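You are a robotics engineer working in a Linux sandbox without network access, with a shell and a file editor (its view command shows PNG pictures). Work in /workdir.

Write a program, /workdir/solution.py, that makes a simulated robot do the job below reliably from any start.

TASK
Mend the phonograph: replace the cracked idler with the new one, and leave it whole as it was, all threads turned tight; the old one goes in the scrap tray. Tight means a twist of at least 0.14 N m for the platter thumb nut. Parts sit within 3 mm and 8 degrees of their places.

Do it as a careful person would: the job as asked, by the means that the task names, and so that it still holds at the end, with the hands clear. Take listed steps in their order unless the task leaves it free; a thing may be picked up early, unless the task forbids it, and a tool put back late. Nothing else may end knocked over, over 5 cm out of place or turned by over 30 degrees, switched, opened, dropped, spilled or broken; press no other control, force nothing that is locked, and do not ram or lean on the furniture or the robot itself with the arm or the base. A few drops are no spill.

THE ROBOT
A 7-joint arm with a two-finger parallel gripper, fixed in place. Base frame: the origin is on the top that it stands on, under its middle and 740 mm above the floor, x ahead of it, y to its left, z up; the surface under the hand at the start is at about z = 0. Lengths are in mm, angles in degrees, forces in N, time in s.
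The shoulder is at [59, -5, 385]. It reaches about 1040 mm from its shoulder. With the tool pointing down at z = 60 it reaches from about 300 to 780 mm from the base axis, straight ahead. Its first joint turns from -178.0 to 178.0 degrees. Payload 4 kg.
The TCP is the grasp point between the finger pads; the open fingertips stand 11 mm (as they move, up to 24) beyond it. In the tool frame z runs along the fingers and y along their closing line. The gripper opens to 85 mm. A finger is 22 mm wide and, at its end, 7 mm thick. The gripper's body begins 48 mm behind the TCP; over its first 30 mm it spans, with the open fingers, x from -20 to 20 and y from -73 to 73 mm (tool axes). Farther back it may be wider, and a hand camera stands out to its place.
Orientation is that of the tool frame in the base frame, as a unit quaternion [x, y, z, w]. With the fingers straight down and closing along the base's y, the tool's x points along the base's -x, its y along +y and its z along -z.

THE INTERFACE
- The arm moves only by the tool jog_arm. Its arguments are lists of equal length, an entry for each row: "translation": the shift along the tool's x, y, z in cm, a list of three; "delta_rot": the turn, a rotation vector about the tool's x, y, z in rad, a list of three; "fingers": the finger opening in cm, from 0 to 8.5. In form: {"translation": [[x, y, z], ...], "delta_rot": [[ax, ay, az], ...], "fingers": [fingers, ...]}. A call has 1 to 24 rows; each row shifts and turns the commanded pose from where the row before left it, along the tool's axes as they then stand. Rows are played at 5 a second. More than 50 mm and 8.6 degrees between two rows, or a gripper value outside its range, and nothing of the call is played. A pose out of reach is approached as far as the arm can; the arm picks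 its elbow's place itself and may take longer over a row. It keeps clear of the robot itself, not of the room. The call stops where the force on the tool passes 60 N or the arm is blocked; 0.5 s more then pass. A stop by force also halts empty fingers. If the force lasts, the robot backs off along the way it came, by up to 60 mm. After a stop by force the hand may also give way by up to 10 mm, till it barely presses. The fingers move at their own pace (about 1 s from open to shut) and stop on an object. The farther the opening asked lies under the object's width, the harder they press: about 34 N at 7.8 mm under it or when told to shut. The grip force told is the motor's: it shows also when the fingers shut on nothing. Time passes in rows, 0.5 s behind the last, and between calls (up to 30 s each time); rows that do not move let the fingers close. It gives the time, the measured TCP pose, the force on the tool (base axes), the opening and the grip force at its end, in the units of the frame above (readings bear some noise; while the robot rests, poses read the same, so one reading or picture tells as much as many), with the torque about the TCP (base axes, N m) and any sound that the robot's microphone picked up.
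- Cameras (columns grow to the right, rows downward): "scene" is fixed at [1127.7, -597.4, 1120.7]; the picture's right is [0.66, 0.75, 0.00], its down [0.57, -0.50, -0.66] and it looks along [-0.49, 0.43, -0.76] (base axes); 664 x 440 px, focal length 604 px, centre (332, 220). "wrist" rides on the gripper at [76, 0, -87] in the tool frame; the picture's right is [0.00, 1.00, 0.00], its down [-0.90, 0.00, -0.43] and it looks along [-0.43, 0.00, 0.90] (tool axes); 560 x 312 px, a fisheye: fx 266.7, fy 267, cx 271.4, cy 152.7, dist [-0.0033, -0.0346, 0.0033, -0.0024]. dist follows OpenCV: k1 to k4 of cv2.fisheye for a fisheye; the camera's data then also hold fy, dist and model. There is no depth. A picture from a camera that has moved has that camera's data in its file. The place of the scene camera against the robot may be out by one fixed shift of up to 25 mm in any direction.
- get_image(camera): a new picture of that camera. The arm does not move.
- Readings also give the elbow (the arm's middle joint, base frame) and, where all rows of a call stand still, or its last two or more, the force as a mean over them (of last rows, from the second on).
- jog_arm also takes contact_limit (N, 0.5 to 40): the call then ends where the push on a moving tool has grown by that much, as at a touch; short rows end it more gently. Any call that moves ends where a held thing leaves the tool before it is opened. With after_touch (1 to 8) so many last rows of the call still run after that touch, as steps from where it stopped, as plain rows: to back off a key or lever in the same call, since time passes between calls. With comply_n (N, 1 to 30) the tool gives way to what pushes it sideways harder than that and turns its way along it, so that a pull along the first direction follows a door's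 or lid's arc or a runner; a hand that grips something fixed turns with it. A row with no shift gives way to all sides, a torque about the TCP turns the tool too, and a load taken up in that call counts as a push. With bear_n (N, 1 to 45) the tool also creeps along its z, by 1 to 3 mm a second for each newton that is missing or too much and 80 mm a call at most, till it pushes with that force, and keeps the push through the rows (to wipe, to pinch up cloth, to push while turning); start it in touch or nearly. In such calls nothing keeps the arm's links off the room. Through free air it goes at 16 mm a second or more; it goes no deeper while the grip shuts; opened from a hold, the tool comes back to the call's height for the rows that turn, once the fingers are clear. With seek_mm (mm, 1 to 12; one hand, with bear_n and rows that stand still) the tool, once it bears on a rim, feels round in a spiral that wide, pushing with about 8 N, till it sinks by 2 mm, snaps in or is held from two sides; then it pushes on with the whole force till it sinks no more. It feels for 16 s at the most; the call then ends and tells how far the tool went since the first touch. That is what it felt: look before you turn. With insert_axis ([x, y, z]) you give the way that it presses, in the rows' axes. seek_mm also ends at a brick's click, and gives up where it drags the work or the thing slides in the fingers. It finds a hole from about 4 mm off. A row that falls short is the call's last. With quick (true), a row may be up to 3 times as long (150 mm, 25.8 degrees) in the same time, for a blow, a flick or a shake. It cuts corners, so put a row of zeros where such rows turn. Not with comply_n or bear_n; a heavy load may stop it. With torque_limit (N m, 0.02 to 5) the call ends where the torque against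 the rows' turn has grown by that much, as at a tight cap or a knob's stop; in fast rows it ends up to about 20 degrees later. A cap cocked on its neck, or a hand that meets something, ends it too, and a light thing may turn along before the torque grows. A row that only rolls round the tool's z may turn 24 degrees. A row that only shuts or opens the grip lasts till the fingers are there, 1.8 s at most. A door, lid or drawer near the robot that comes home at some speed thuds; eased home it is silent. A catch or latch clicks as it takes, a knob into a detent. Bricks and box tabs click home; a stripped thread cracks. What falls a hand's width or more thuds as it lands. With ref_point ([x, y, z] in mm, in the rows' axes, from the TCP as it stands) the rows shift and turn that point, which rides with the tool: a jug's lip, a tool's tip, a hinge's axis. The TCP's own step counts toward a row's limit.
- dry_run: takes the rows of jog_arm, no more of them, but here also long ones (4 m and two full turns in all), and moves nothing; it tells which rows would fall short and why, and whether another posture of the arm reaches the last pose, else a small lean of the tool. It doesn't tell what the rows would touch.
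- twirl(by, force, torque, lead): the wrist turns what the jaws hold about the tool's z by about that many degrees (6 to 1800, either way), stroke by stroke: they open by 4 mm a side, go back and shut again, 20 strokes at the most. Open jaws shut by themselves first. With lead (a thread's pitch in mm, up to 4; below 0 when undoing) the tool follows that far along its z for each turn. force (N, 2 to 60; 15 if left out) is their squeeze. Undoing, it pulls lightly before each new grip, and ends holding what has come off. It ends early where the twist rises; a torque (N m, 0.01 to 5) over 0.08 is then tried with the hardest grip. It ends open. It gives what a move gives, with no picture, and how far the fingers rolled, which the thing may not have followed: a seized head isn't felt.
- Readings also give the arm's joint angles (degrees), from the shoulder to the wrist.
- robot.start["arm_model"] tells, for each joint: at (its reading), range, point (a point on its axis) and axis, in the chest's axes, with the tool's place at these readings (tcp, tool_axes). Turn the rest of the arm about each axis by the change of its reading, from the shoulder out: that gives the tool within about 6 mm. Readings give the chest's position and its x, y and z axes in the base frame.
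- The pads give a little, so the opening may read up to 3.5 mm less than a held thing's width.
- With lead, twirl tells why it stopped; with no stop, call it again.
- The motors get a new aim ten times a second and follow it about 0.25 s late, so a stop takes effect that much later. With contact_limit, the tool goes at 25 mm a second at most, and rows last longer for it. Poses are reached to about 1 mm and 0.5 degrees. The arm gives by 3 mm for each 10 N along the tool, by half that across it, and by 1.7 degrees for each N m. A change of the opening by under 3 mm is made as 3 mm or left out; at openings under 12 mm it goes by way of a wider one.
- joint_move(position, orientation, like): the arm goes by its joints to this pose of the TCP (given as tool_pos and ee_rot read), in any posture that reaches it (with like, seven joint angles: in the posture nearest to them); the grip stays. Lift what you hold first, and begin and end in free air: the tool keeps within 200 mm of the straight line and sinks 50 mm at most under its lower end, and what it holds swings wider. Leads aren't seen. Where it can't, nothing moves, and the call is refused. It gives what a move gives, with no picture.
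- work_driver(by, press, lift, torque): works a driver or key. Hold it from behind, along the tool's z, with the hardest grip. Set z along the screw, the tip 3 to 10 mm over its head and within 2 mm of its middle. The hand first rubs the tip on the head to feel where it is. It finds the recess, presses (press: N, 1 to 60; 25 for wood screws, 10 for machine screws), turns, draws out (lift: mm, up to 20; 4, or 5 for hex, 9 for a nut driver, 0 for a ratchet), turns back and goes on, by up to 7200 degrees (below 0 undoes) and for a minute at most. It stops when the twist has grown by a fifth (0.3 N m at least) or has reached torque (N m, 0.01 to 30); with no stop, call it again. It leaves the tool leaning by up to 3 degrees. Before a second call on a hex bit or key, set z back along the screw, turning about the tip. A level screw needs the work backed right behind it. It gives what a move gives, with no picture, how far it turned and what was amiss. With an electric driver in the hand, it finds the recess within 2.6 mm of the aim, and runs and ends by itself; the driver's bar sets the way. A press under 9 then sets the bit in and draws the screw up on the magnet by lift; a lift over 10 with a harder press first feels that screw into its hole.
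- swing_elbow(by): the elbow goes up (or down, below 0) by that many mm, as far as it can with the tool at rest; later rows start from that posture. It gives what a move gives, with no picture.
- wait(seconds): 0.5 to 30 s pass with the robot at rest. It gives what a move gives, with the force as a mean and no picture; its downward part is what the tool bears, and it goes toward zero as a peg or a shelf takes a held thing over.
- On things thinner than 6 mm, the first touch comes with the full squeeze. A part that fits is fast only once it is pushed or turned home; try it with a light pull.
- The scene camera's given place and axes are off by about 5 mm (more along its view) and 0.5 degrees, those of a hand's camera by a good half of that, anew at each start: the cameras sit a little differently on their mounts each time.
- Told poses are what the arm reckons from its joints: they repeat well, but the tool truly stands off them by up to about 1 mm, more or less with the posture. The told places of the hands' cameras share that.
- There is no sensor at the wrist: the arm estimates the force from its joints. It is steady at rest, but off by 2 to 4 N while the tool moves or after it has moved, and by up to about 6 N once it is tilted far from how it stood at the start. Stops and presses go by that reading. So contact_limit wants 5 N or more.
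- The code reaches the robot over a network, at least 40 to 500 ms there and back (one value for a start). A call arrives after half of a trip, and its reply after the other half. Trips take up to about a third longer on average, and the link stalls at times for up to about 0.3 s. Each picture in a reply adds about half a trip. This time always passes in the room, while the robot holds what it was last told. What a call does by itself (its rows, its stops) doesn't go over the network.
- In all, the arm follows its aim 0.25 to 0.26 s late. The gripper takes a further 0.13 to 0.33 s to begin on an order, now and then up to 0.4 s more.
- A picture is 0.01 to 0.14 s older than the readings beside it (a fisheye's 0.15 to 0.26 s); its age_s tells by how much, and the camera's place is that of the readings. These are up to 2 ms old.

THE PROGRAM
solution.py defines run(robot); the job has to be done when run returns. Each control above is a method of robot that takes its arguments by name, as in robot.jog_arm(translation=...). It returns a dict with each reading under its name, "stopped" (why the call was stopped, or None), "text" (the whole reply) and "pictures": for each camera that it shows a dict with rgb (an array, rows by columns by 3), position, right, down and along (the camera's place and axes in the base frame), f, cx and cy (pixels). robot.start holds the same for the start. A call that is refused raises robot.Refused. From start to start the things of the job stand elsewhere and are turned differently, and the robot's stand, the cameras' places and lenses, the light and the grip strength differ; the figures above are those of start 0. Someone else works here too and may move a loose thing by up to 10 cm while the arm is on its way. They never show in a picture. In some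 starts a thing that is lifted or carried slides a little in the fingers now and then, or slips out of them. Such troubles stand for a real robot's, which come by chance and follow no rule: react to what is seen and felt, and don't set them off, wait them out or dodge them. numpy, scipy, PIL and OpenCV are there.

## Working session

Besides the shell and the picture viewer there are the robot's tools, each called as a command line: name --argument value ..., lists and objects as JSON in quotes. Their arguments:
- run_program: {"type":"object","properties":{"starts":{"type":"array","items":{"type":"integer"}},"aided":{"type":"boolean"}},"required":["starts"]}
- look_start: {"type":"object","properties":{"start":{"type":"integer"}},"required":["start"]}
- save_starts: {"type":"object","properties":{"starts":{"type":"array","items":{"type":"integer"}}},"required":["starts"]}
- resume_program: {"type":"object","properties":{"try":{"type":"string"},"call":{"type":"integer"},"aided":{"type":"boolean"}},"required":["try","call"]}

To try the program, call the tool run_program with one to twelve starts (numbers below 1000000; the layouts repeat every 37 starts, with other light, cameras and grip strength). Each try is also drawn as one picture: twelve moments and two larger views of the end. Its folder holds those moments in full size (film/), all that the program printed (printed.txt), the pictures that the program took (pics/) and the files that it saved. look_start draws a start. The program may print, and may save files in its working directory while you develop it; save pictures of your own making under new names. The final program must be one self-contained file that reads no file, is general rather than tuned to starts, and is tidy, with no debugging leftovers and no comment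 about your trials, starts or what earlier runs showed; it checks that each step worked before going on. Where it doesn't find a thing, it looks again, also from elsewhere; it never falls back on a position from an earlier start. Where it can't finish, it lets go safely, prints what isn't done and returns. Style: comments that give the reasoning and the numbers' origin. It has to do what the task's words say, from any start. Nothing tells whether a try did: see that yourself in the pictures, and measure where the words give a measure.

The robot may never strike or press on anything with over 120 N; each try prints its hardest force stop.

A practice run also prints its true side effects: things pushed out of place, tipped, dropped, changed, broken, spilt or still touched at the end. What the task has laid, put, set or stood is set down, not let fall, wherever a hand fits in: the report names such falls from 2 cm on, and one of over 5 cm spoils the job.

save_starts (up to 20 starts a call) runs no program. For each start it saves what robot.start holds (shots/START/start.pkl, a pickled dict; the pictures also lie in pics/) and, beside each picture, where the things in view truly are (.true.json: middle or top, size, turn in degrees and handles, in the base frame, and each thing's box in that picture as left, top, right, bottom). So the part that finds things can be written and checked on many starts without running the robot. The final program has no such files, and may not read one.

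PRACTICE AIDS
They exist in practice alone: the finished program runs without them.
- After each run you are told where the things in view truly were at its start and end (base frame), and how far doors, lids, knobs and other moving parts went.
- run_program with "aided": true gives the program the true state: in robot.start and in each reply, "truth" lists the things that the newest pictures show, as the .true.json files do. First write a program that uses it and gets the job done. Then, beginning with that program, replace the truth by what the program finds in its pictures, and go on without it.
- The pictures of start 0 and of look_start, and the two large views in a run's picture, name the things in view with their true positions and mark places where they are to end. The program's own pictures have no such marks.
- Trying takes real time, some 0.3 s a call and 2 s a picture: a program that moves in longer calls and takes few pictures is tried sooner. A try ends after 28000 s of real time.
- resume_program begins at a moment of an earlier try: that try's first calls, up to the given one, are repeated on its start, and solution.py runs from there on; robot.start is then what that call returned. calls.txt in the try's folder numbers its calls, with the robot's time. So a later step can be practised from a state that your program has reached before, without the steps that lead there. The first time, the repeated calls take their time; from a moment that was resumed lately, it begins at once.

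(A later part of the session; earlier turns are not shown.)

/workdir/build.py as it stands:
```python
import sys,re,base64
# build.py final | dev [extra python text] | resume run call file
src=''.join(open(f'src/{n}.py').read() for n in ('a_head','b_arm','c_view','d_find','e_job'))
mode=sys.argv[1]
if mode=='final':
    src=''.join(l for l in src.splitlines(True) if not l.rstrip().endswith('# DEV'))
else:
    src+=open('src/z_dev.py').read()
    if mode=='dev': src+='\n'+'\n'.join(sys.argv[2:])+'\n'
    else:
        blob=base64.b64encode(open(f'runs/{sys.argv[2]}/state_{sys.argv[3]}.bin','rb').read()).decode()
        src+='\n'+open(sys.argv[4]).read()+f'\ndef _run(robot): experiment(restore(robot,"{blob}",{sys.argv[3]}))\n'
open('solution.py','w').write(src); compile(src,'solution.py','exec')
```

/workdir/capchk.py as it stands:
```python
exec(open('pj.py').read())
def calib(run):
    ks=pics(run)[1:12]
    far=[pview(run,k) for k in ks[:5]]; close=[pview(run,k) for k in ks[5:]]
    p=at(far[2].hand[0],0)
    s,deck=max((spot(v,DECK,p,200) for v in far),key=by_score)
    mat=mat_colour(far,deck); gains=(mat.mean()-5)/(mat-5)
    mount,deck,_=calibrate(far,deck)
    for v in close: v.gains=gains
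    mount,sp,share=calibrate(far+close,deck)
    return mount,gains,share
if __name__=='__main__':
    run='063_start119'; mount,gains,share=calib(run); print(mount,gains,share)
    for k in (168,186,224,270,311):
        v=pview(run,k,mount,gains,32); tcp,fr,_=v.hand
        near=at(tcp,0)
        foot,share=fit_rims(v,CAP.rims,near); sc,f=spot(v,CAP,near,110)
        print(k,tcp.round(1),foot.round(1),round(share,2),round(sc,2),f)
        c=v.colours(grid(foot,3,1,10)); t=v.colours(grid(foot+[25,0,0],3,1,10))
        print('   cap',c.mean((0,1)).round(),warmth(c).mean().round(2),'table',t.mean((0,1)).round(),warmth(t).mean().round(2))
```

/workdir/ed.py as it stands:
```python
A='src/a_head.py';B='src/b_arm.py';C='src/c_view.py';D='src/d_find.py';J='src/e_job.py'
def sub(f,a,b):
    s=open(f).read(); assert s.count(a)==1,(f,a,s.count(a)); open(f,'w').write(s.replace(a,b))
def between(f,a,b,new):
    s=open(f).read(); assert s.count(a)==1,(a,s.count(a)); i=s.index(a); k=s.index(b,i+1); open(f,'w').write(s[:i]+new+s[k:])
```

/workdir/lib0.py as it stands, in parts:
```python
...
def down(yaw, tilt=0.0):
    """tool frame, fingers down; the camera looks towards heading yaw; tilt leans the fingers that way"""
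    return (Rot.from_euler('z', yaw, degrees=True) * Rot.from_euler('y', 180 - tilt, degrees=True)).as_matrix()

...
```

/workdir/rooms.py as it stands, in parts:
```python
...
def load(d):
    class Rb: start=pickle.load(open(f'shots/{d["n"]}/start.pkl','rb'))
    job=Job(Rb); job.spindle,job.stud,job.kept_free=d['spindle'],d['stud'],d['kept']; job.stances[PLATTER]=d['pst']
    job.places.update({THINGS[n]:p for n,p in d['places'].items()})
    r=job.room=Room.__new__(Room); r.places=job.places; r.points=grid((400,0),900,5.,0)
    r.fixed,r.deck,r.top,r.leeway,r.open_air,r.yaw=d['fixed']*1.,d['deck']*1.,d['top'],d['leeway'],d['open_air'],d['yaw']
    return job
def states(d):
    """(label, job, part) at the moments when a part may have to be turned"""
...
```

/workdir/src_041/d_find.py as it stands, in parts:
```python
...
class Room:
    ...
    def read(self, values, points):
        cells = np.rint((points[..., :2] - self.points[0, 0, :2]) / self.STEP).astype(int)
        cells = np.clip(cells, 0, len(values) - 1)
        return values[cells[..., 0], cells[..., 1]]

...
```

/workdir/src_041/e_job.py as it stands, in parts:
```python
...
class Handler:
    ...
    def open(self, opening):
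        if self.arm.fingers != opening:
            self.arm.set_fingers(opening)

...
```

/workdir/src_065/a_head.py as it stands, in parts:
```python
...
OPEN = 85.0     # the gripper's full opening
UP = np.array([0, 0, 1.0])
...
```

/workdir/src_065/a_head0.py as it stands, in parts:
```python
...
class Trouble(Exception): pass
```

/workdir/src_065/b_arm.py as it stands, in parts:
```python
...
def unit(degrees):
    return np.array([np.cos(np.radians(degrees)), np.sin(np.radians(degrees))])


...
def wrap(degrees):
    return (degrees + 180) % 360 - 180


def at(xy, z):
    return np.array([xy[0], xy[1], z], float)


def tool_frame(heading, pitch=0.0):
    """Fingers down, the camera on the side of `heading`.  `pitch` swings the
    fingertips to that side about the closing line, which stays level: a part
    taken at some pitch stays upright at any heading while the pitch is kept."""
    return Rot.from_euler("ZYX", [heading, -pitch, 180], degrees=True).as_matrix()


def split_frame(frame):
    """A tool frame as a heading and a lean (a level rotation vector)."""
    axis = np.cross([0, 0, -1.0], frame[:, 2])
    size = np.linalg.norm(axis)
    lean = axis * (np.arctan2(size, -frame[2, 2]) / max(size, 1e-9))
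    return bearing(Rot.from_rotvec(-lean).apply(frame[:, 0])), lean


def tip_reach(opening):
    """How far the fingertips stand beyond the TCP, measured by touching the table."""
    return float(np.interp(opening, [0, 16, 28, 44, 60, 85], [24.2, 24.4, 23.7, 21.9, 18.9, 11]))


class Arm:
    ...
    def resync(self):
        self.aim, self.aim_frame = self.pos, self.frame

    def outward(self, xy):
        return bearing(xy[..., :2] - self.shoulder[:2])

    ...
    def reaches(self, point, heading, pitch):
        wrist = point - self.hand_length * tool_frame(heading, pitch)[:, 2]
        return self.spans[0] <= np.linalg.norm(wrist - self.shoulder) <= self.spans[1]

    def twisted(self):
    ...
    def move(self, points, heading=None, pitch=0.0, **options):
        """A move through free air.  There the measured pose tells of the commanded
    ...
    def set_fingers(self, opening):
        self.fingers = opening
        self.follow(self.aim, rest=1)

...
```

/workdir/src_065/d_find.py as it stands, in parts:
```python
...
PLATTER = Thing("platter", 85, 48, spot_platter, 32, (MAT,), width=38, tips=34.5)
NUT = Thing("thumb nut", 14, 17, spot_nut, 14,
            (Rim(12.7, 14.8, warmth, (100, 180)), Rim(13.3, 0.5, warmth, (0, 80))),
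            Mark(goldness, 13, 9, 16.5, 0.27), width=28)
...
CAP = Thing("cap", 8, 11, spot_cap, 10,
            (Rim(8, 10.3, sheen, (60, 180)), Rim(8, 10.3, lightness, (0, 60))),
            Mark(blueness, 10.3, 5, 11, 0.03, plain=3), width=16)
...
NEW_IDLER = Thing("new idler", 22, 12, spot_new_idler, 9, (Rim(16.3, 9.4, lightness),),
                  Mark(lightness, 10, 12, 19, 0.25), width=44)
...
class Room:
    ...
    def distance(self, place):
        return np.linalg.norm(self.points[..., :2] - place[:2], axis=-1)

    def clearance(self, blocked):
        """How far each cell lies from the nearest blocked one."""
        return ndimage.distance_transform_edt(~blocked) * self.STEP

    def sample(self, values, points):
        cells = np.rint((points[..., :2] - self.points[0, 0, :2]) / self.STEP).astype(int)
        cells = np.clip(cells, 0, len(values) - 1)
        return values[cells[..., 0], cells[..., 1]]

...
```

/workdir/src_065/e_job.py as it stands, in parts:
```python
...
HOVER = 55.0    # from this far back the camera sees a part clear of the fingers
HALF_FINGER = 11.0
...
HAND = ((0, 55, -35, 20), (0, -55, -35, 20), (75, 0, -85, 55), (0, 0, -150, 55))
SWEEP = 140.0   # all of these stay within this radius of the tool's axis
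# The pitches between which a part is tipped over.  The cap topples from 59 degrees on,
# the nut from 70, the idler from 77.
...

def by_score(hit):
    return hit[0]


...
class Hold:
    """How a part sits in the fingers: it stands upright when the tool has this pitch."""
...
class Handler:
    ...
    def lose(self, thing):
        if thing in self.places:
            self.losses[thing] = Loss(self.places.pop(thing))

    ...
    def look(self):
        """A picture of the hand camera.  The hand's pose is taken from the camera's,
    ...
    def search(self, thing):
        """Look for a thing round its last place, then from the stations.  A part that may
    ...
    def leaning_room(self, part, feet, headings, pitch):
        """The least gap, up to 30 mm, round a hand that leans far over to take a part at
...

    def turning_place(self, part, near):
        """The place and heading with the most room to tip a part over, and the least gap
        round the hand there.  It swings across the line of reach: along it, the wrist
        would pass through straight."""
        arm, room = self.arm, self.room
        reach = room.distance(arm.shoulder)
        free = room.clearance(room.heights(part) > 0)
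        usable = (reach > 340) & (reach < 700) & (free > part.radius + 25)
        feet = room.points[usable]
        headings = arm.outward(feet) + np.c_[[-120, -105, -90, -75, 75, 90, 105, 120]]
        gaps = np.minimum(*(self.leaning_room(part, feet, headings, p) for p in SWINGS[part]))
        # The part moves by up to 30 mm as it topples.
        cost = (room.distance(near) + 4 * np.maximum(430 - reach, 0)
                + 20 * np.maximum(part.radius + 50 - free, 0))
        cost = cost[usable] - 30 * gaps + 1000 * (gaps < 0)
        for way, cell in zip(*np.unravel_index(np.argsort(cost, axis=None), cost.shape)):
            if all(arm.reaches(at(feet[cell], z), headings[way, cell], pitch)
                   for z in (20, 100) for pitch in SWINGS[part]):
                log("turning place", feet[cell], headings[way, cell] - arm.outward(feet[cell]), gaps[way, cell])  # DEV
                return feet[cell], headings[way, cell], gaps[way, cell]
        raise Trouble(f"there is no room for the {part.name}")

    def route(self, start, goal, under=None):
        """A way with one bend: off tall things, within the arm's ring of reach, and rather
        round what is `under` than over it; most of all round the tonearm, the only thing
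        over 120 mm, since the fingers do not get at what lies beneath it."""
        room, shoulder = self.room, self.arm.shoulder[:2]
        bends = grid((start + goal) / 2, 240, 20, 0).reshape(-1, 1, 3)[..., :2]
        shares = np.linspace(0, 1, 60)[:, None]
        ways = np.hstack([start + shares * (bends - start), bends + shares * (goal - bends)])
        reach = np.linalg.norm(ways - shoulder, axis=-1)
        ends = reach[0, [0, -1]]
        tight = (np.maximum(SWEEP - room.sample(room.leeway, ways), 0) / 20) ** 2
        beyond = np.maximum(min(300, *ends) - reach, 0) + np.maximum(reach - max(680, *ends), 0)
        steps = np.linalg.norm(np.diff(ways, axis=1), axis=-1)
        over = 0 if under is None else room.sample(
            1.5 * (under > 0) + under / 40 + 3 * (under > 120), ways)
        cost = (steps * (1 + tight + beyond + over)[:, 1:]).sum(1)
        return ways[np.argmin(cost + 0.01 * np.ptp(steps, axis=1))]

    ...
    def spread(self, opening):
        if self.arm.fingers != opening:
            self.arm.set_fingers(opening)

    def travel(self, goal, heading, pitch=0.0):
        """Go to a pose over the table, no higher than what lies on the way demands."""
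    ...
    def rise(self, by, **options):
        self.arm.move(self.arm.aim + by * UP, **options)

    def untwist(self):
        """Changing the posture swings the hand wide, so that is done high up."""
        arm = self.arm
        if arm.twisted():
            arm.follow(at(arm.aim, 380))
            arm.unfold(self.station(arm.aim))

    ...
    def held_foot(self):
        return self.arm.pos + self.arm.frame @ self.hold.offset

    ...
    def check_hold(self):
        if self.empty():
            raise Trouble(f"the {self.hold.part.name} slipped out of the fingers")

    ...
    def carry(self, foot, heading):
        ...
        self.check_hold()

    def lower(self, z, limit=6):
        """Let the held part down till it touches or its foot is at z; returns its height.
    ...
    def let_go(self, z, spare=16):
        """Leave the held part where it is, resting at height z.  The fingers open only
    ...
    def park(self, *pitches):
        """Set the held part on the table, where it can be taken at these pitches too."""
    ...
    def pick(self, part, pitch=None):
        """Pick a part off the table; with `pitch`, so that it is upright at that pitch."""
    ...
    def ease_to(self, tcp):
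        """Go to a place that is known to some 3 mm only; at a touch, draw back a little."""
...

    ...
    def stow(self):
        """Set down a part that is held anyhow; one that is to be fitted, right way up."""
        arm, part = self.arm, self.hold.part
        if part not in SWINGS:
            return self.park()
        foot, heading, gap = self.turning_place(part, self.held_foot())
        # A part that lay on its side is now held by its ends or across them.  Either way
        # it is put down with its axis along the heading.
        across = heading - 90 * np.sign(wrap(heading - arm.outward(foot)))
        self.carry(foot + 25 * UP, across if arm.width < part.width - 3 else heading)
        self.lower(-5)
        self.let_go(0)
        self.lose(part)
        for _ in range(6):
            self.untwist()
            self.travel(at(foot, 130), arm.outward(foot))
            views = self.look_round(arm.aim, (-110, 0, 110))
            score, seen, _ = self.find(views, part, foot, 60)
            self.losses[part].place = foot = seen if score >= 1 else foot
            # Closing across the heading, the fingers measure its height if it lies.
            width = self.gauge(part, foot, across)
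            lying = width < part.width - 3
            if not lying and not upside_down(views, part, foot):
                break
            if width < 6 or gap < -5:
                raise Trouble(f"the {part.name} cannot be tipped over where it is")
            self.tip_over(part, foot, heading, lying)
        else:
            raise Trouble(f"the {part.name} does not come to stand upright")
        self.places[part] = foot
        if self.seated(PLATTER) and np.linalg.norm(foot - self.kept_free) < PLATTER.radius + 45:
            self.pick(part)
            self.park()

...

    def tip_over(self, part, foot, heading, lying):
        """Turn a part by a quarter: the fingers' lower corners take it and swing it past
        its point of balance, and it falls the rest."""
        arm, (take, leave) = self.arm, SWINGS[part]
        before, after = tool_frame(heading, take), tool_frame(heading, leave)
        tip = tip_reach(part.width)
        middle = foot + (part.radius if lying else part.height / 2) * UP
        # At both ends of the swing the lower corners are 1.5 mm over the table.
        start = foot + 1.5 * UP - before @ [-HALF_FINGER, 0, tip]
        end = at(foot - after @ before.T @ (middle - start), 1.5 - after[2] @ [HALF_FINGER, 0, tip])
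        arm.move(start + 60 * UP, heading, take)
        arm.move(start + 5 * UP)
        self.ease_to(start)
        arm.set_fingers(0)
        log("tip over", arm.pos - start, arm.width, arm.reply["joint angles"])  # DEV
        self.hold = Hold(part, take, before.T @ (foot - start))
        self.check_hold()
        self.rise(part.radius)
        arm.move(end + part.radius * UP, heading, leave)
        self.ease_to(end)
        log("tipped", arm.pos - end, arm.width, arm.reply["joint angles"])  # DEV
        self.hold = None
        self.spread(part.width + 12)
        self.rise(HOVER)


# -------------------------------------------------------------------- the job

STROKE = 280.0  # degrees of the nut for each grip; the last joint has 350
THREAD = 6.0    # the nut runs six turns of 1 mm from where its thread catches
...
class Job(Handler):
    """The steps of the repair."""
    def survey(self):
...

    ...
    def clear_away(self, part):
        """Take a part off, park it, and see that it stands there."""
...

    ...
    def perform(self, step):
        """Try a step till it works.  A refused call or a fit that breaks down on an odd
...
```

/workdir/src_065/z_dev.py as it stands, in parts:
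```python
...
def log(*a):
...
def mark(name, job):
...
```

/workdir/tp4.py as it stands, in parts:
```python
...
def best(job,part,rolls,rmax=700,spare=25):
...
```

View /workdir/m.png

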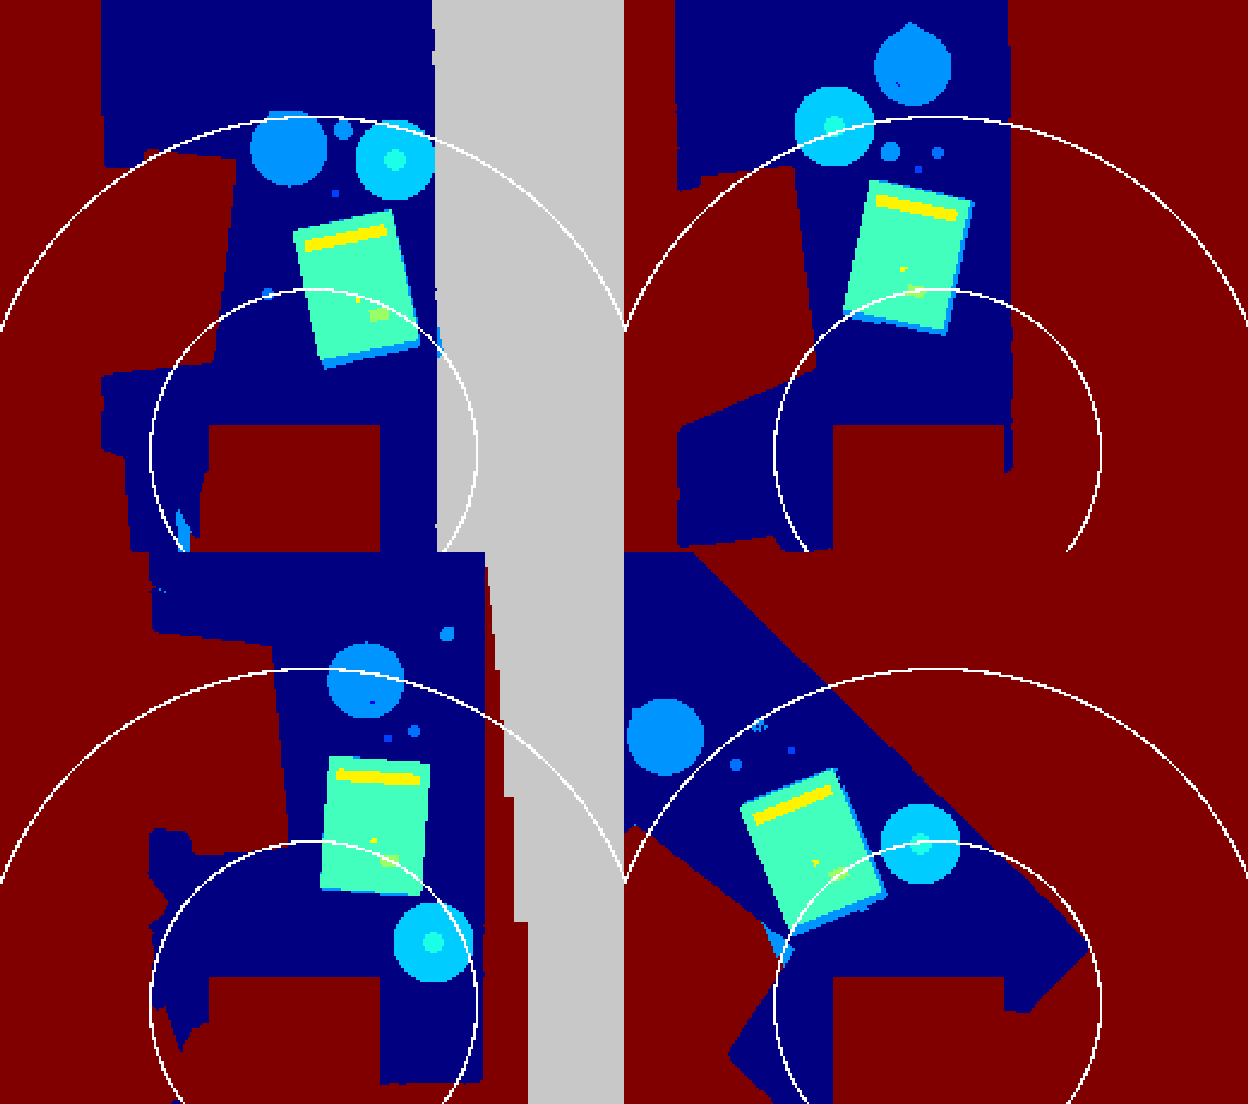

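```bash
cd /workdir && cat > e1.py <<'E'
from ed import *
between(J,"# The pitches between which a part is tipped over.","\n\ndef by_score",'''# The pitches for tipping a part over: to take it standing, to take it lying, and to leave it.
# Standing, the cap topples from 59 degrees on, the nut from 70 and the idler from 77; lying,
# they all do from 35.
SWINGS = {CAP: (45, 25, -23), NUT: (55, 15, -33), NEW_IDLER: (55, 15, -33)}
''')
sub(B,'''        wrist = point - self.hand_length * tool_frame(heading, pitch)[:, 2]
        return self.spans[0] <= np.linalg.norm(wrist - self.shoulder) <= self.spans[1]
''','''        """Whether the wrist is within the arm's span, for one pose or an array of them."""
        ahead, _, up = self.hand_length * tool_frame(0, pitch)[:, 2]
        hand = np.stack([*ahead * unit(heading), np.full(np.shape(heading), up)], axis=-1)
        span = np.linalg.norm(point - hand - self.shoulder, axis=-1)
        return (self.spans[0] <= span) & (span <= self.spans[1])
''')
between(J,"    def turning_place(self","    def route(self",'''    def turning_place(self, part, near):
        """The place with the most room to tip a part over; for a standing and for a lying
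        part, the heading to take it at and the least gap round the hand.  Both are left at the
        second heading, so one free side is enough.  The hand leans across the line of reach:
        along it, the wrist would pass through straight."""
        arm, room = self.arm, self.room
        reach = room.distance(arm.shoulder)
        heights = room.heights(part)
        free = room.clearance(heights > 0)
        walls = room.clearance((heights == room.TALL) & ~room.open_air)
        usable = (reach > 340) & (reach < 700) & (free > part.radius + 25)
        if not usable.any():
            raise Trouble(f"there is no room for the {part.name}")
        feet = room.points[usable]
        headings = arm.outward(feet) + np.c_[[-90, 90, -105, 105, -75, 75, -120, 120, -60, 60]]
        standing, lying, left = (
            np.where(arm.reaches(feet + 20 * UP, headings, pitch)
                     & arm.reaches(feet + 100 * UP, headings, pitch),
                     self.leaning_room(part, feet, headings, pitch), -100) for pitch in SWINGS[part])
        ways = np.array([standing, np.minimum(lying, left)])
        gaps = np.array([ways.max(1).min(0), ways[1].max(0)])
        # The part moves by up to 30 mm as it topples.
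        cost = (room.distance(near) + 4 * np.maximum(430 - reach, 0)
                + 20 * np.maximum(part.radius + 50 - free, 0) + 30 * np.maximum(SWEEP - walls, 0))
        cell = np.argmin(cost[usable] - 30 * gaps[0] + 1000 * (gaps < 0).sum(0))
        log("turning place", feet[cell], headings[ways[..., cell].argmax(1), cell] - arm.outward(feet[cell]), gaps[:, cell], walls[usable][cell])  # DEV
        return feet[cell], headings[ways[..., cell].argmax(1), cell], gaps[:, cell]

''')
sub(J,'''        foot, heading, gap = self.turning_place(part, self.held_foot())
''','''        foot, headings, gaps = self.turning_place(part, self.held_foot())
''')
sub(J,'''        across = heading - 90 * np.sign(wrap(heading - arm.outward(foot)))
''','''        heading = headings[1]
        across = heading - 90 * np.sign(wrap(heading - arm.outward(foot)))
''')
sub(J,'''            if width < 6 or gap < -5:''','''            if width < 6 or gaps[int(lying)] < -5:''')
sub(J,'''self.tip_over(part, foot, heading, lying)''','''self.tip_over(part, foot, lying, headings[int(lying)], heading)''')
between(J,"    def tip_over(self","\n\n# -------------------------------------------------------------------- the job",'''    def lean_down(self, tcp, heading, pitch):
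        """Roll the hand while it is upright and over the tonearm's height, lean it there,
        and let it down."""
        arm = self.arm
        arm.move(at(arm.aim, 100))
        arm.move(at(tcp, 100), split_frame(arm.aim_frame)[0])
        arm.move(arm.aim, heading)
        arm.move(arm.aim, heading, pitch)
        arm.move(tcp + 12 * UP, step=20)
        self.ease_to(tcp)

    def tip_over(self, part, foot, lying, first_heading, heading):
        """Turn a part by a quarter: the fingers' lower corners take it and swing it past
        its point of balance, and it falls the rest, along the last heading."""
        arm, take, leave = self.arm, SWINGS[part][int(lying)], SWINGS[part][2]
        before, after = tool_frame(first_heading, take), tool_frame(heading, leave)
        tip = tip_reach(part.width)
        middle = foot + (part.radius if lying else part.height / 2) * UP
        # At both ends of the swing the lower corners are 1.5 mm over the table.  Less steep
        # fingers begin 4 mm farther back, to have the part in the middle of the pads.
        corner = at(foot[:2] - 4 * lying * unit(first_heading), 1.5)
        start = corner - before @ [-HALF_FINGER, 0, tip]
        end = at(foot - after @ before.T @ (middle - start), 1.5 - after[2] @ [HALF_FINGER, 0, tip])
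        self.lean_down(start, first_heading, take)
        arm.set_fingers(0)
        log("tip over", arm.pos - start, arm.width, arm.reply["joint angles"])  # DEV
        self.hold = Hold(part, take, before.T @ (foot - start))
        self.check_hold()
        self.lean_down(end, heading, leave)
        log("tipped", arm.pos - end, arm.width, arm.reply["joint angles"])  # DEV
        self.hold = None
        self.spread(part.width + 12)
        self.rise(HOVER)
''')
E
python e1.py && python build.py dev && cat > tp0.py <<'E'
exec(open("rooms.py").read().rsplit("if __name__",1)[0])
D=pickle.load(open('rooms.pkl','rb'))
def one(run):
    s=f"{run} L{D[run]['n']:2d}"; g=[]
    for lab,job,part in states(D[run]):
        r=job.room; t=time.process_time()
        try:
            f,h,gap=job.turning_place(part,at(job.spindle,0)); w=r.sample(r.clearance((r.heights(part)==300)&~r.open_air),f)
            s+=f" {lab} {gap[0]:3.0f},{gap[1]:3.0f} w{w:3.0f}"; g.append((*gap,w))
        except Trouble: s+=f" {lab} none"; g.append((-99,-99,0))
    return s+f" {time.process_time()-t:.1f}s",g
with Pool(2) as p: o=p.map(one,sorted(D,key=lambda r:D[r]['n']))
G=np.array([g for s,g in o])
print('\n'.join(s for s,g in o if np.min(g)<5 or np.min(np.array(g)[:,2])<130)); print((G[...,:2]<-5).mean(0).T)
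E
time python tp0.py; python build.py final
```

```text
065_start149 L 1 nut0 -11,  1 w193 cap0   4,  5 w103 idler   0,  7 w 85 nut1 -11,  1 w193 0.2s
063_start117 L 6 nut0   1, 29 w135 cap0   0,  0 w135 idler   0, 30 w140 nut1   0,  0 w145 0.2s
063_start119 L 8 nut0   0,  1 w190 cap0   5, 11 w187 idler -15,-15 w145 nut1   0,  0 w144 0.2s
061_start127 L16 nut0  30, 30 w340 cap0 -10,-10 w215 idler -25,-25 w115 nut1  30, 30 w340 0.2s
066_start164 L16 nut0  30, 30 w335 cap0 -10,-10 w224 idler  -6,  0 w 92 nut1  30, 30 w335 0.2s
066_start168 L20 nut0 -10,  0 w168 cap0   7,  7 w191 idler -20,-20 w130 nut1 -10,  0 w168 0.2s
062_start102 L28 nut0  30, 30 w141 cap0  16, 16 w135 idler   0,  0 w134 nut1  30, 30 w141 0.2s
064_start144 L33 nut0 -15,-15 w140 cap0 -10,-10 w195 idler -28,-28 w121 nut1 -15,-15 w140 0.2s
064_start145 L34 nut0  30, 30 w141 cap0  19, 19 w 96 idler  11, 15 w 88 nut1  30, 30 w141 0.2s
[[0.04166667 0.04166667 0.06944444 0.04166667]
 [0.01388889 0.04166667 0.05555556 0.01388889]]
real	0m40.116s
user	1m13.210s
sys	0m4.239s
```

```bash
cd /workdir && cat > e1.py <<'E'
from ed import *
between(J,"        feet = room.points[usable]\n        headings = arm.outward(feet) + np.c_[[-90","        log(\"turning place\"",'''        feet = room.points[usable]
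        rolls = np.c_[np.r_[-135:-59:15, 60:136:15]]
        headings = arm.outward(feet) + rolls
        # Rolling upright, the camera passes 110 mm from the axis.  Given room, square is best.
        most = np.minimum(walls[usable] - 110, 30 - abs(abs(rolls) - 90) / 3)
        standing, lying, left = (
            np.where(np.all([arm.reaches(feet + z * UP, headings, pitch) for z in (20, 100)], 0),
                     np.minimum(self.leaning_room(part, feet, headings, pitch), most), -100)
            for pitch in SWINGS[part])
        ways = np.array([standing, np.minimum(lying, left)])
        gaps = np.array([ways.max(1).min(0), ways[1].max(0)])
        # The part moves by up to 30 mm as it topples.
        cost = (room.distance(near) + 4 * np.maximum(430 - reach, 0)
                + 20 * np.maximum(part.radius + 50 - free, 0))
        cell = np.argmin(cost[usable] - 30 * gaps[0] + 1000 * (gaps < 0).sum(0))
''')
E
python e1.py && python build.py dev && time python tp0.py; python build.py final
```

```text
065_start149 L 1 nut0 -11,  1 w193 cap0 -11,-11 w170 idler  -3,  0 w113 nut1 -11,  1 w193 0.2s
063_start117 L 6 nut0   0,  0 w160 cap0  12, 12 w124 idler  10, 15 w125 nut1   0,  0 w160 0.2s
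063_start119 L 8 nut0   0,  1 w190 cap0   5, 11 w187 idler -15,-15 w145 nut1   0,  0 w144 0.2s
061_start127 L16 nut0  30, 30 w340 cap0 -10,-10 w215 idler -30,-30 w 80 nut1  30, 30 w340 0.2s
066_start164 L16 nut0  30, 30 w335 cap0 -20,-20 w 95 idler -10,-10 w104 nut1  30, 30 w335 0.2s
066_start168 L20 nut0 -10,  0 w168 cap0   7,  7 w191 idler -30,  2 w112 nut1 -10,  0 w168 0.2s
062_start102 L28 nut0  25, 25 w150 cap0  18, 18 w130 idler   0,  0 w110 nut1  25, 25 w150 0.2s
064_start144 L33 nut0 -10,-10 w115 cap0  -5, -5 w105 idler -30,-30 w 80 nut1 -10,-10 w115 0.2s
064_start145 L34 nut0  20, 20 w131 cap0 -20,-20 w 96 idler -22,-22 w 88 nut1  20, 20 w131 0.2s
[[0.04166667 0.05555556 0.08333333 0.04166667]
 [0.01388889 0.05555556 0.06944444 0.01388889]]
real	0m40.471s
user	1m15.015s
sys	0m4.011s
```

```bash
cd /workdir && python build.py dev && cat > tp6.py <<'E'
exec(open("rooms.py").read().rsplit("if __name__",1)[0])
D=pickle.load(open('rooms.pkl','rb'))
def balls(job,part,foot,h,pitch):
    room=job.room; heights=room.heights(part)*~room.open_air; o=[]
    for x,y,z,radius in (*HAND,(0,0,-75,35),(0,0,-230,50),(0,0,-job.arm.hand_length,60)):
        ahead,left,up=tool_frame(0,pitch)@[x,y,z-tip_reach(part.width)]
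        blk=heights>max(part.tips+up-radius,0); p=foot[:2]+ahead*unit(h)+left*unit(h+90)
        d=np.where(blk,room.distance(p),1e9); i=np.unravel_index(d.argmin(),d.shape)
        o.append(f"{min(d[i]-radius,99):4.0f}({heights[i]:3.0f}>{part.tips+up-radius:3.0f})" if d[i]-radius<10 else ' '*13)
    return ' '.join(o)
for run in ('065_start149','063_start119','061_start127','066_start168','064_start144','064_start145'):
    for lab,job,part in states(D[run]):
        f,h,g=job.turning_place(part,at(job.spindle,0))
        if g.min()<-5 and lab!='nut1':
            print(run,lab,f,np.round(wrap(h-job.arm.outward(f))),g)
            for hh,p in zip((h[0],h[1],h[1]),SWINGS[part]): print('   ',f'{p:3d}',balls(job,part,f,hh,p))
E
python tp6.py; python build.py final; ls runs/066_start168 runs/066_start168/film
```

```text
065_start149 nut0 [615. 415.   0.] [ 60. -90.] [-10.50252532   0.90169944]
     55                                                                                      -13(300>133)
     15                                                                                                  
    -33                               -1( 22> -2)                                                        
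065_start149 cap0 [565. 395.   0.] [ 60. 120.] [-10.50252532 -10.50252532]
     45    6( 32> 24)  -10( 58> 24)                 10(122> 71)   -0( 58> 38)                            
     25                  8( 58> 36)                                                                      
    -23                 -7( 58> 37)                                                          -10(300>250)
063_start119 idler [500. 475.   0.] [  90. -105.] [-15. -15.]
     55   -2( 22> 15)   -6( 22> 15)                                                            5(300>132)
     15                                                                                        5(300>262)
    -33  -11( 58> 30)                -17( 17> -4)                                                        
061_start127 cap0 [610. -50.   0.] [-120.  120.] [-10.27864045 -10.27864045]
     45                                                                                                  
     25                  1( 58> 36)                                                                      
    -23                 -9( 58> 37)  -11( 58> 19)                                                        
061_start127 idler [475. 100.   0.] [120. -60.] [-30. -30.]
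     55                -17( 58> 15)   -2(122> 70)  -16( 58> 46)  -25( 58> 23)                            
     15                               -2(122> 70)   -2(300>113)                -11(300>196)  -32(300>262)
    -33  -10( 58> 30)                -26( 22> -4)  -12(122> 91)  -13( 58> 49)                            
066_start168 nut0 [735. 155.   0.] [  60. -105.] [-10.   0.]
     55    1( 22> 16)   -8( 22> 16)                                                          -11(300>133)
     15                                                                                                  
    -33                               -1( 22> -2)                                                        
066_start168 idler [ 75. 345.   0.] [  60. -135.] [-30.           1.56854249]
     55                                            -22(300> 46)                -29(300> 97)    1(300>132)
     15                                                                                                  
    -33                                3(300> -4)                                              1(300>220)
064_start144 nut0 [ 625. -245.    0.] [ -90. -135.] [-10. -10.]
     55    9( 58> 16)                                                                                    
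     15                                9(122> 72)                                                        
    -33  -10( 58> 32)                 -5( 58> -2)    5(122> 93)   -6( 58> 50)                -12(300>222)
064_start144 idler [ 605. -280.    0.] [-90.  60.] [-30. -30.]
     55   -8( 58> 15)                                                                                    
     15    6(300> 37)  -17( 58> 37)                  1(300>113)                 -5(300>196)  -26(300>262)
    -33                              -24( 22> -4)                                                        
064_start145 cap0 [ 420. -300.    0.] [135. 135.] [-20. -20.]
     45                -16( 58> 24)                                                                      
     25                -18( 58> 36)                                                                      
    -23                -16( 58> 37)  -20( 22> 19)   -3(300>108)                 -6(300>186)  -13(300>250)
064_start145 idler [ 425. -295.    0.] [135. 135.] [-21.54096994 -21.54096994]
     55                -11( 58> 15)                  5( 58> 46)                                          
     15                -12( 58> 37)    5(300> 70)                                                        
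    -33    6(300> 30)   -8( 58> 30)  -21( 22> -4)  -15(300> 91)                 -3(300>164)              
runs/066_start168:
calls.txt
film
film.png
pics
printed.txt
solution.py

runs/066_start168/film:
00_0s.png
01_42s.png
02_96s.png
03_123s.png
04_176s.png
05_250s.png
06_349s.png
07_486s.png
08_676s.png
09_796s.png
10_938s.png
11_1074s.png
```

```bash
cd /workdir && cat > exp_turn.py <<'E'
# dev only: turns parts over on purpose, then lets the search set them right
def state(job, part, label):
    if job.arm.aim[2] < 110: job.rise(110 - job.arm.aim[2])
    job.look(); t = [x for x in TRUTH[0] or [] if x["name"].endswith(part.name) and "centre" in x]
    log("STATE", label, part.name, t and (t[0]["centre"], t[0]["tilt"]))
    return t and at(t[0]["centre"], 0)
def upset(job, part, quarters):
    job.pick(part)
    foot, headings, gaps = job.turning_place(part, job.held_foot())
    if gaps[0] < -5:
        log("STATE no room"); return job.park()
    job.carry(foot + 25 * UP, headings[1]); job.lower(-5); job.let_go(0); foot = job.places[part]
    job.spread(part.width + 12)
    for q in range(quarters):
        job.tip_over(part, foot, bool(q), headings[q], headings[1]); job.untwist(); job.travel(at(foot, 110), headings[1]); f = state(job, part, f'quarter {q}')
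        if len(f): foot = f
    mark("upset", job)
    job.places[part] = foot; job.lose(part)
    job.search(part); state(job, part, "set right")
def _run(robot):
    job = Job(robot); JOB[:] = [job]; job.survey(); mark("surveyed", job)
    def test(part, q):
        try: upset(job, part, q)
        except Trouble as e:
            log("TROUBLE", e); mark("trouble", job); job.look(); job.arm.resync(); job.hold = None; job.spread(OPEN); job.rise(max(200 - job.arm.aim[2], 0))
    job.perform(lambda: job.clear_away(NUT)); test(NUT, 2)
    for step in (lambda: job.clear_away(PLATTER), job.find_stud, lambda: job.clear_away(CAP)): job.perform(step)
    test(CAP, 2); test(NEW_IDLER, 2)
E
python build.py dev "$(cat exp_turn.py)"
```

```text
(no output)
```

run_program --starts '[17,2,14,6,30,28]' --aided true

```text
start 17: the program ran to its end; ended at 987 s after 519 calls; force stops 0; side effects: none; picture: runs/067_start17/film.png
truly, at the start (base frame, mm): phonograph deck middle [404.0, -69.0, 61.0], turned 38.0 degrees; new idler middle [674.0, -83.0, 6.0], turned 66.0 degrees; phonograph platter middle [380.0, -87.0, 87.0], turned 38.0 degrees; platter thumb nut middle [380.0, -87.0, 120.0], turned 38.0 degrees; scrap tray top [814.0, -108.0, 4.0], turned 10.0 degrees; phonograph leaflet middle [520.0, 232.0, 133.0], turned 0.0 degrees
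truly, at the end (base frame, mm): phonograph deck middle [403.0, -68.0, 61.0], turned 38.0 degrees; new idler middle [297.0, -249.0, 6.0], turned 134.0 degrees; phonograph platter middle [596.0, -191.0, 24.0], turned 108.0 degrees; idler cap middle [497.0, -282.0, 6.0], turned -173.0 degrees; platter thumb nut middle [620.0, -15.0, 9.0], turned 12.0 degrees; cracked idler middle [382.0, -144.0, 69.0], turned 38.0 degrees; scrap tray top [814.0, -108.0, 4.0], turned 10.0 degrees

start 2: the program ran to its end; ended at 1141 s after 570 calls; force stops 0; side effects: none; picture: runs/067_start2/film.png
truly, at the start (base frame, mm): phonograph deck middle [417.0, -46.0, 61.0], turned -32.0 degrees; new idler middle [818.0, -90.0, 6.0], turned -136.0 degrees; phonograph platter middle [392.0, -30.0, 87.0], turned -32.0 degrees; platter thumb nut middle [392.0, -30.0, 120.0], turned -32.0 degrees; scrap tray top [690.0, -127.0, 4.0], turned 170.0 degrees; scrap tray middle [690.0, -127.0, 11.0], turned 170.0 degrees
truly, at the end (base frame, mm): phonograph deck middle [417.0, -46.0, 61.0], turned -32.0 degrees; new idler middle [323.0, -214.0, 6.0], turned -171.0 degrees; phonograph platter middle [265.0, 276.0, 24.0], turned 26.0 degrees; idler cap middle [733.0, 13.0, 6.0], turned 120.0 degrees; platter thumb nut middle [662.0, 34.0, 9.0], turned -57.0 degrees; cracked idler middle [339.0, -53.0, 69.0], turned -32.0 degrees; scrap tray top [690.0, -127.0, 4.0], turned 170.0 degrees; scrap tray middle [690.0, -127.0, 11.0], turned 170.0 degrees

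start 14: the program ran to its end; ended at 1069 s after 581 calls; force stops 0; side effects: none; picture: runs/067_start14/film.png
truly, at the start (base frame, mm): phonograph deck middle [314.0, 355.0, 61.0], turned 45.0 degrees; new idler middle [538.0, 393.0, 6.0], turned 73.0 degrees; phonograph platter middle [293.0, 334.0, 87.0], turned 45.0 degrees; platter thumb nut middle [293.0, 334.0, 120.0], turned 45.0 degrees; scrap tray top [528.0, 600.0, 4.0], turned 66.0 degrees; phonograph leaflet middle [91.0, 518.0, 133.0], turned 41.0 degrees
truly, at the end (base frame, mm): phonograph deck middle [314.0, 355.0, 61.0], turned 45.0 degrees; new idler middle [528.0, 243.0, 6.0], turned 56.0 degrees; phonograph platter middle [655.0, 466.0, 24.0], turned 88.0 degrees; idler cap middle [460.0, 168.0, 6.0], turned 140.0 degrees; platter thumb nut middle [592.0, 314.0, 9.0], turned -16.0 degrees; cracked idler middle [303.0, 277.0, 69.0], turned 45.0 degrees; scrap tray top [528.0, 600.0, 4.0], turned 66.0 degrees; scrap tray middle [528.0, 600.0, 11.0], turned 66.0 degrees

start 6: the program ran to its end; ended at 1207 s after 585 calls; force stops 0; side effects: none; picture: runs/067_start6/film.png
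truly, at the start (base frame, mm): phonograph deck middle [418.0, 84.0, 61.0], turned -11.0 degrees; new idler middle [658.0, 44.0, 6.0], turned -75.0 degrees; phonograph platter middle [388.0, 90.0, 87.0], turned -11.0 degrees; platter thumb nut middle [388.0, 90.0, 120.0], turned -11.0 degrees; scrap tray top [799.0, 75.0, 4.0], turned 32.0 degrees
truly, at the end (base frame, mm): phonograph deck middle [418.0, 84.0, 61.0], turned -11.0 degrees; new idler middle [591.0, -114.0, 6.0], turned -95.0 degrees; phonograph platter middle [666.0, 205.0, 24.0], turned 7.0 degrees; idler cap middle [706.0, -55.0, 6.0], turned 144.0 degrees; platter thumb nut middle [644.0, -72.0, 9.0], turned -84.0 degrees; cracked idler middle [347.0, 49.0, 69.0], turned -11.0 degrees; scrap tray top [799.0, 75.0, 4.0], turned 32.0 degrees; scrap tray middle [799.0, 75.0, 11.0], turned 32.0 degrees

start 30: the program ran to its end; ended at 1009 s after 518 calls; force stops 0; side effects: none; picture: runs/067_start30/film.png
truly, at the start (base frame, mm): phonograph deck middle [444.0, -73.0, 61.0], turned -21.0 degrees; new idler middle [662.0, -254.0, 6.0], turned 177.0 degrees; phonograph platter middle [416.0, -62.0, 87.0], turned -21.0 degrees; platter thumb nut middle [416.0, -62.0, 120.0], turned -21.0 degrees; scrap tray top [736.0, -72.0, 4.0], turned 33.0 degrees; phonograph leaflet middle [547.0, 254.0, 133.0], turned 0.0 degrees; scrap tray middle [736.0, -72.0, 11.0], turned 33.0 degrees
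truly, at the end (base frame, mm): phonograph deck middle [444.0, -73.0, 61.0], turned -21.0 degrees; new idler middle [717.0, -254.0, 6.0], turned -164.0 degrees; phonograph platter middle [836.0, 86.0, 24.0], turned 10.0 degrees; idler cap middle [290.0, -264.0, 6.0], turned 122.0 degrees; platter thumb nut middle [361.0, -257.0, 9.0], turned -95.0 degrees; scrap tray top [736.0, -72.0, 4.0], turned 33.0 degrees; scrap tray middle [736.0, -72.0, 11.0], turned 33.0 degrees

start 28: the program ran to its end; ended at 1310 s after 616 calls; force stops 0; side effects: none; picture: runs/067_start28/film.png
truly, at the start (base frame, mm): phonograph deck middle [461.0, 25.0, 61.0], turned -24.0 degrees; new idler middle [725.0, -132.0, 6.0], turned 14.0 degrees; phonograph platter middle [434.0, 37.0, 87.0], turned -24.0 degrees; platter thumb nut middle [434.0, 37.0, 120.0], turned -24.0 degrees; scrap tray top [767.0, -13.0, 4.0], turned -9.0 degrees
truly, at the end (base frame, mm): phonograph deck middle [461.0, 25.0, 61.0], turned -24.0 degrees; new idler middle [370.0, -152.0, 6.0], turned -86.0 degrees; phonograph platter middle [260.0, 281.0, 24.0], turned 69.0 degrees; idler cap middle [657.0, -120.0, 6.0], turned 171.0 degrees; platter thumb nut middle [647.0, -165.0, 9.0], turned -115.0 degrees; cracked idler middle [384.0, 8.0, 69.0], turned -24.0 degrees; scrap tray top [767.0, -13.0, 4.0], turned -9.0 degrees; scrap tray middle [767.0, -13.0, 11.0], turned -9.0 degrees
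```

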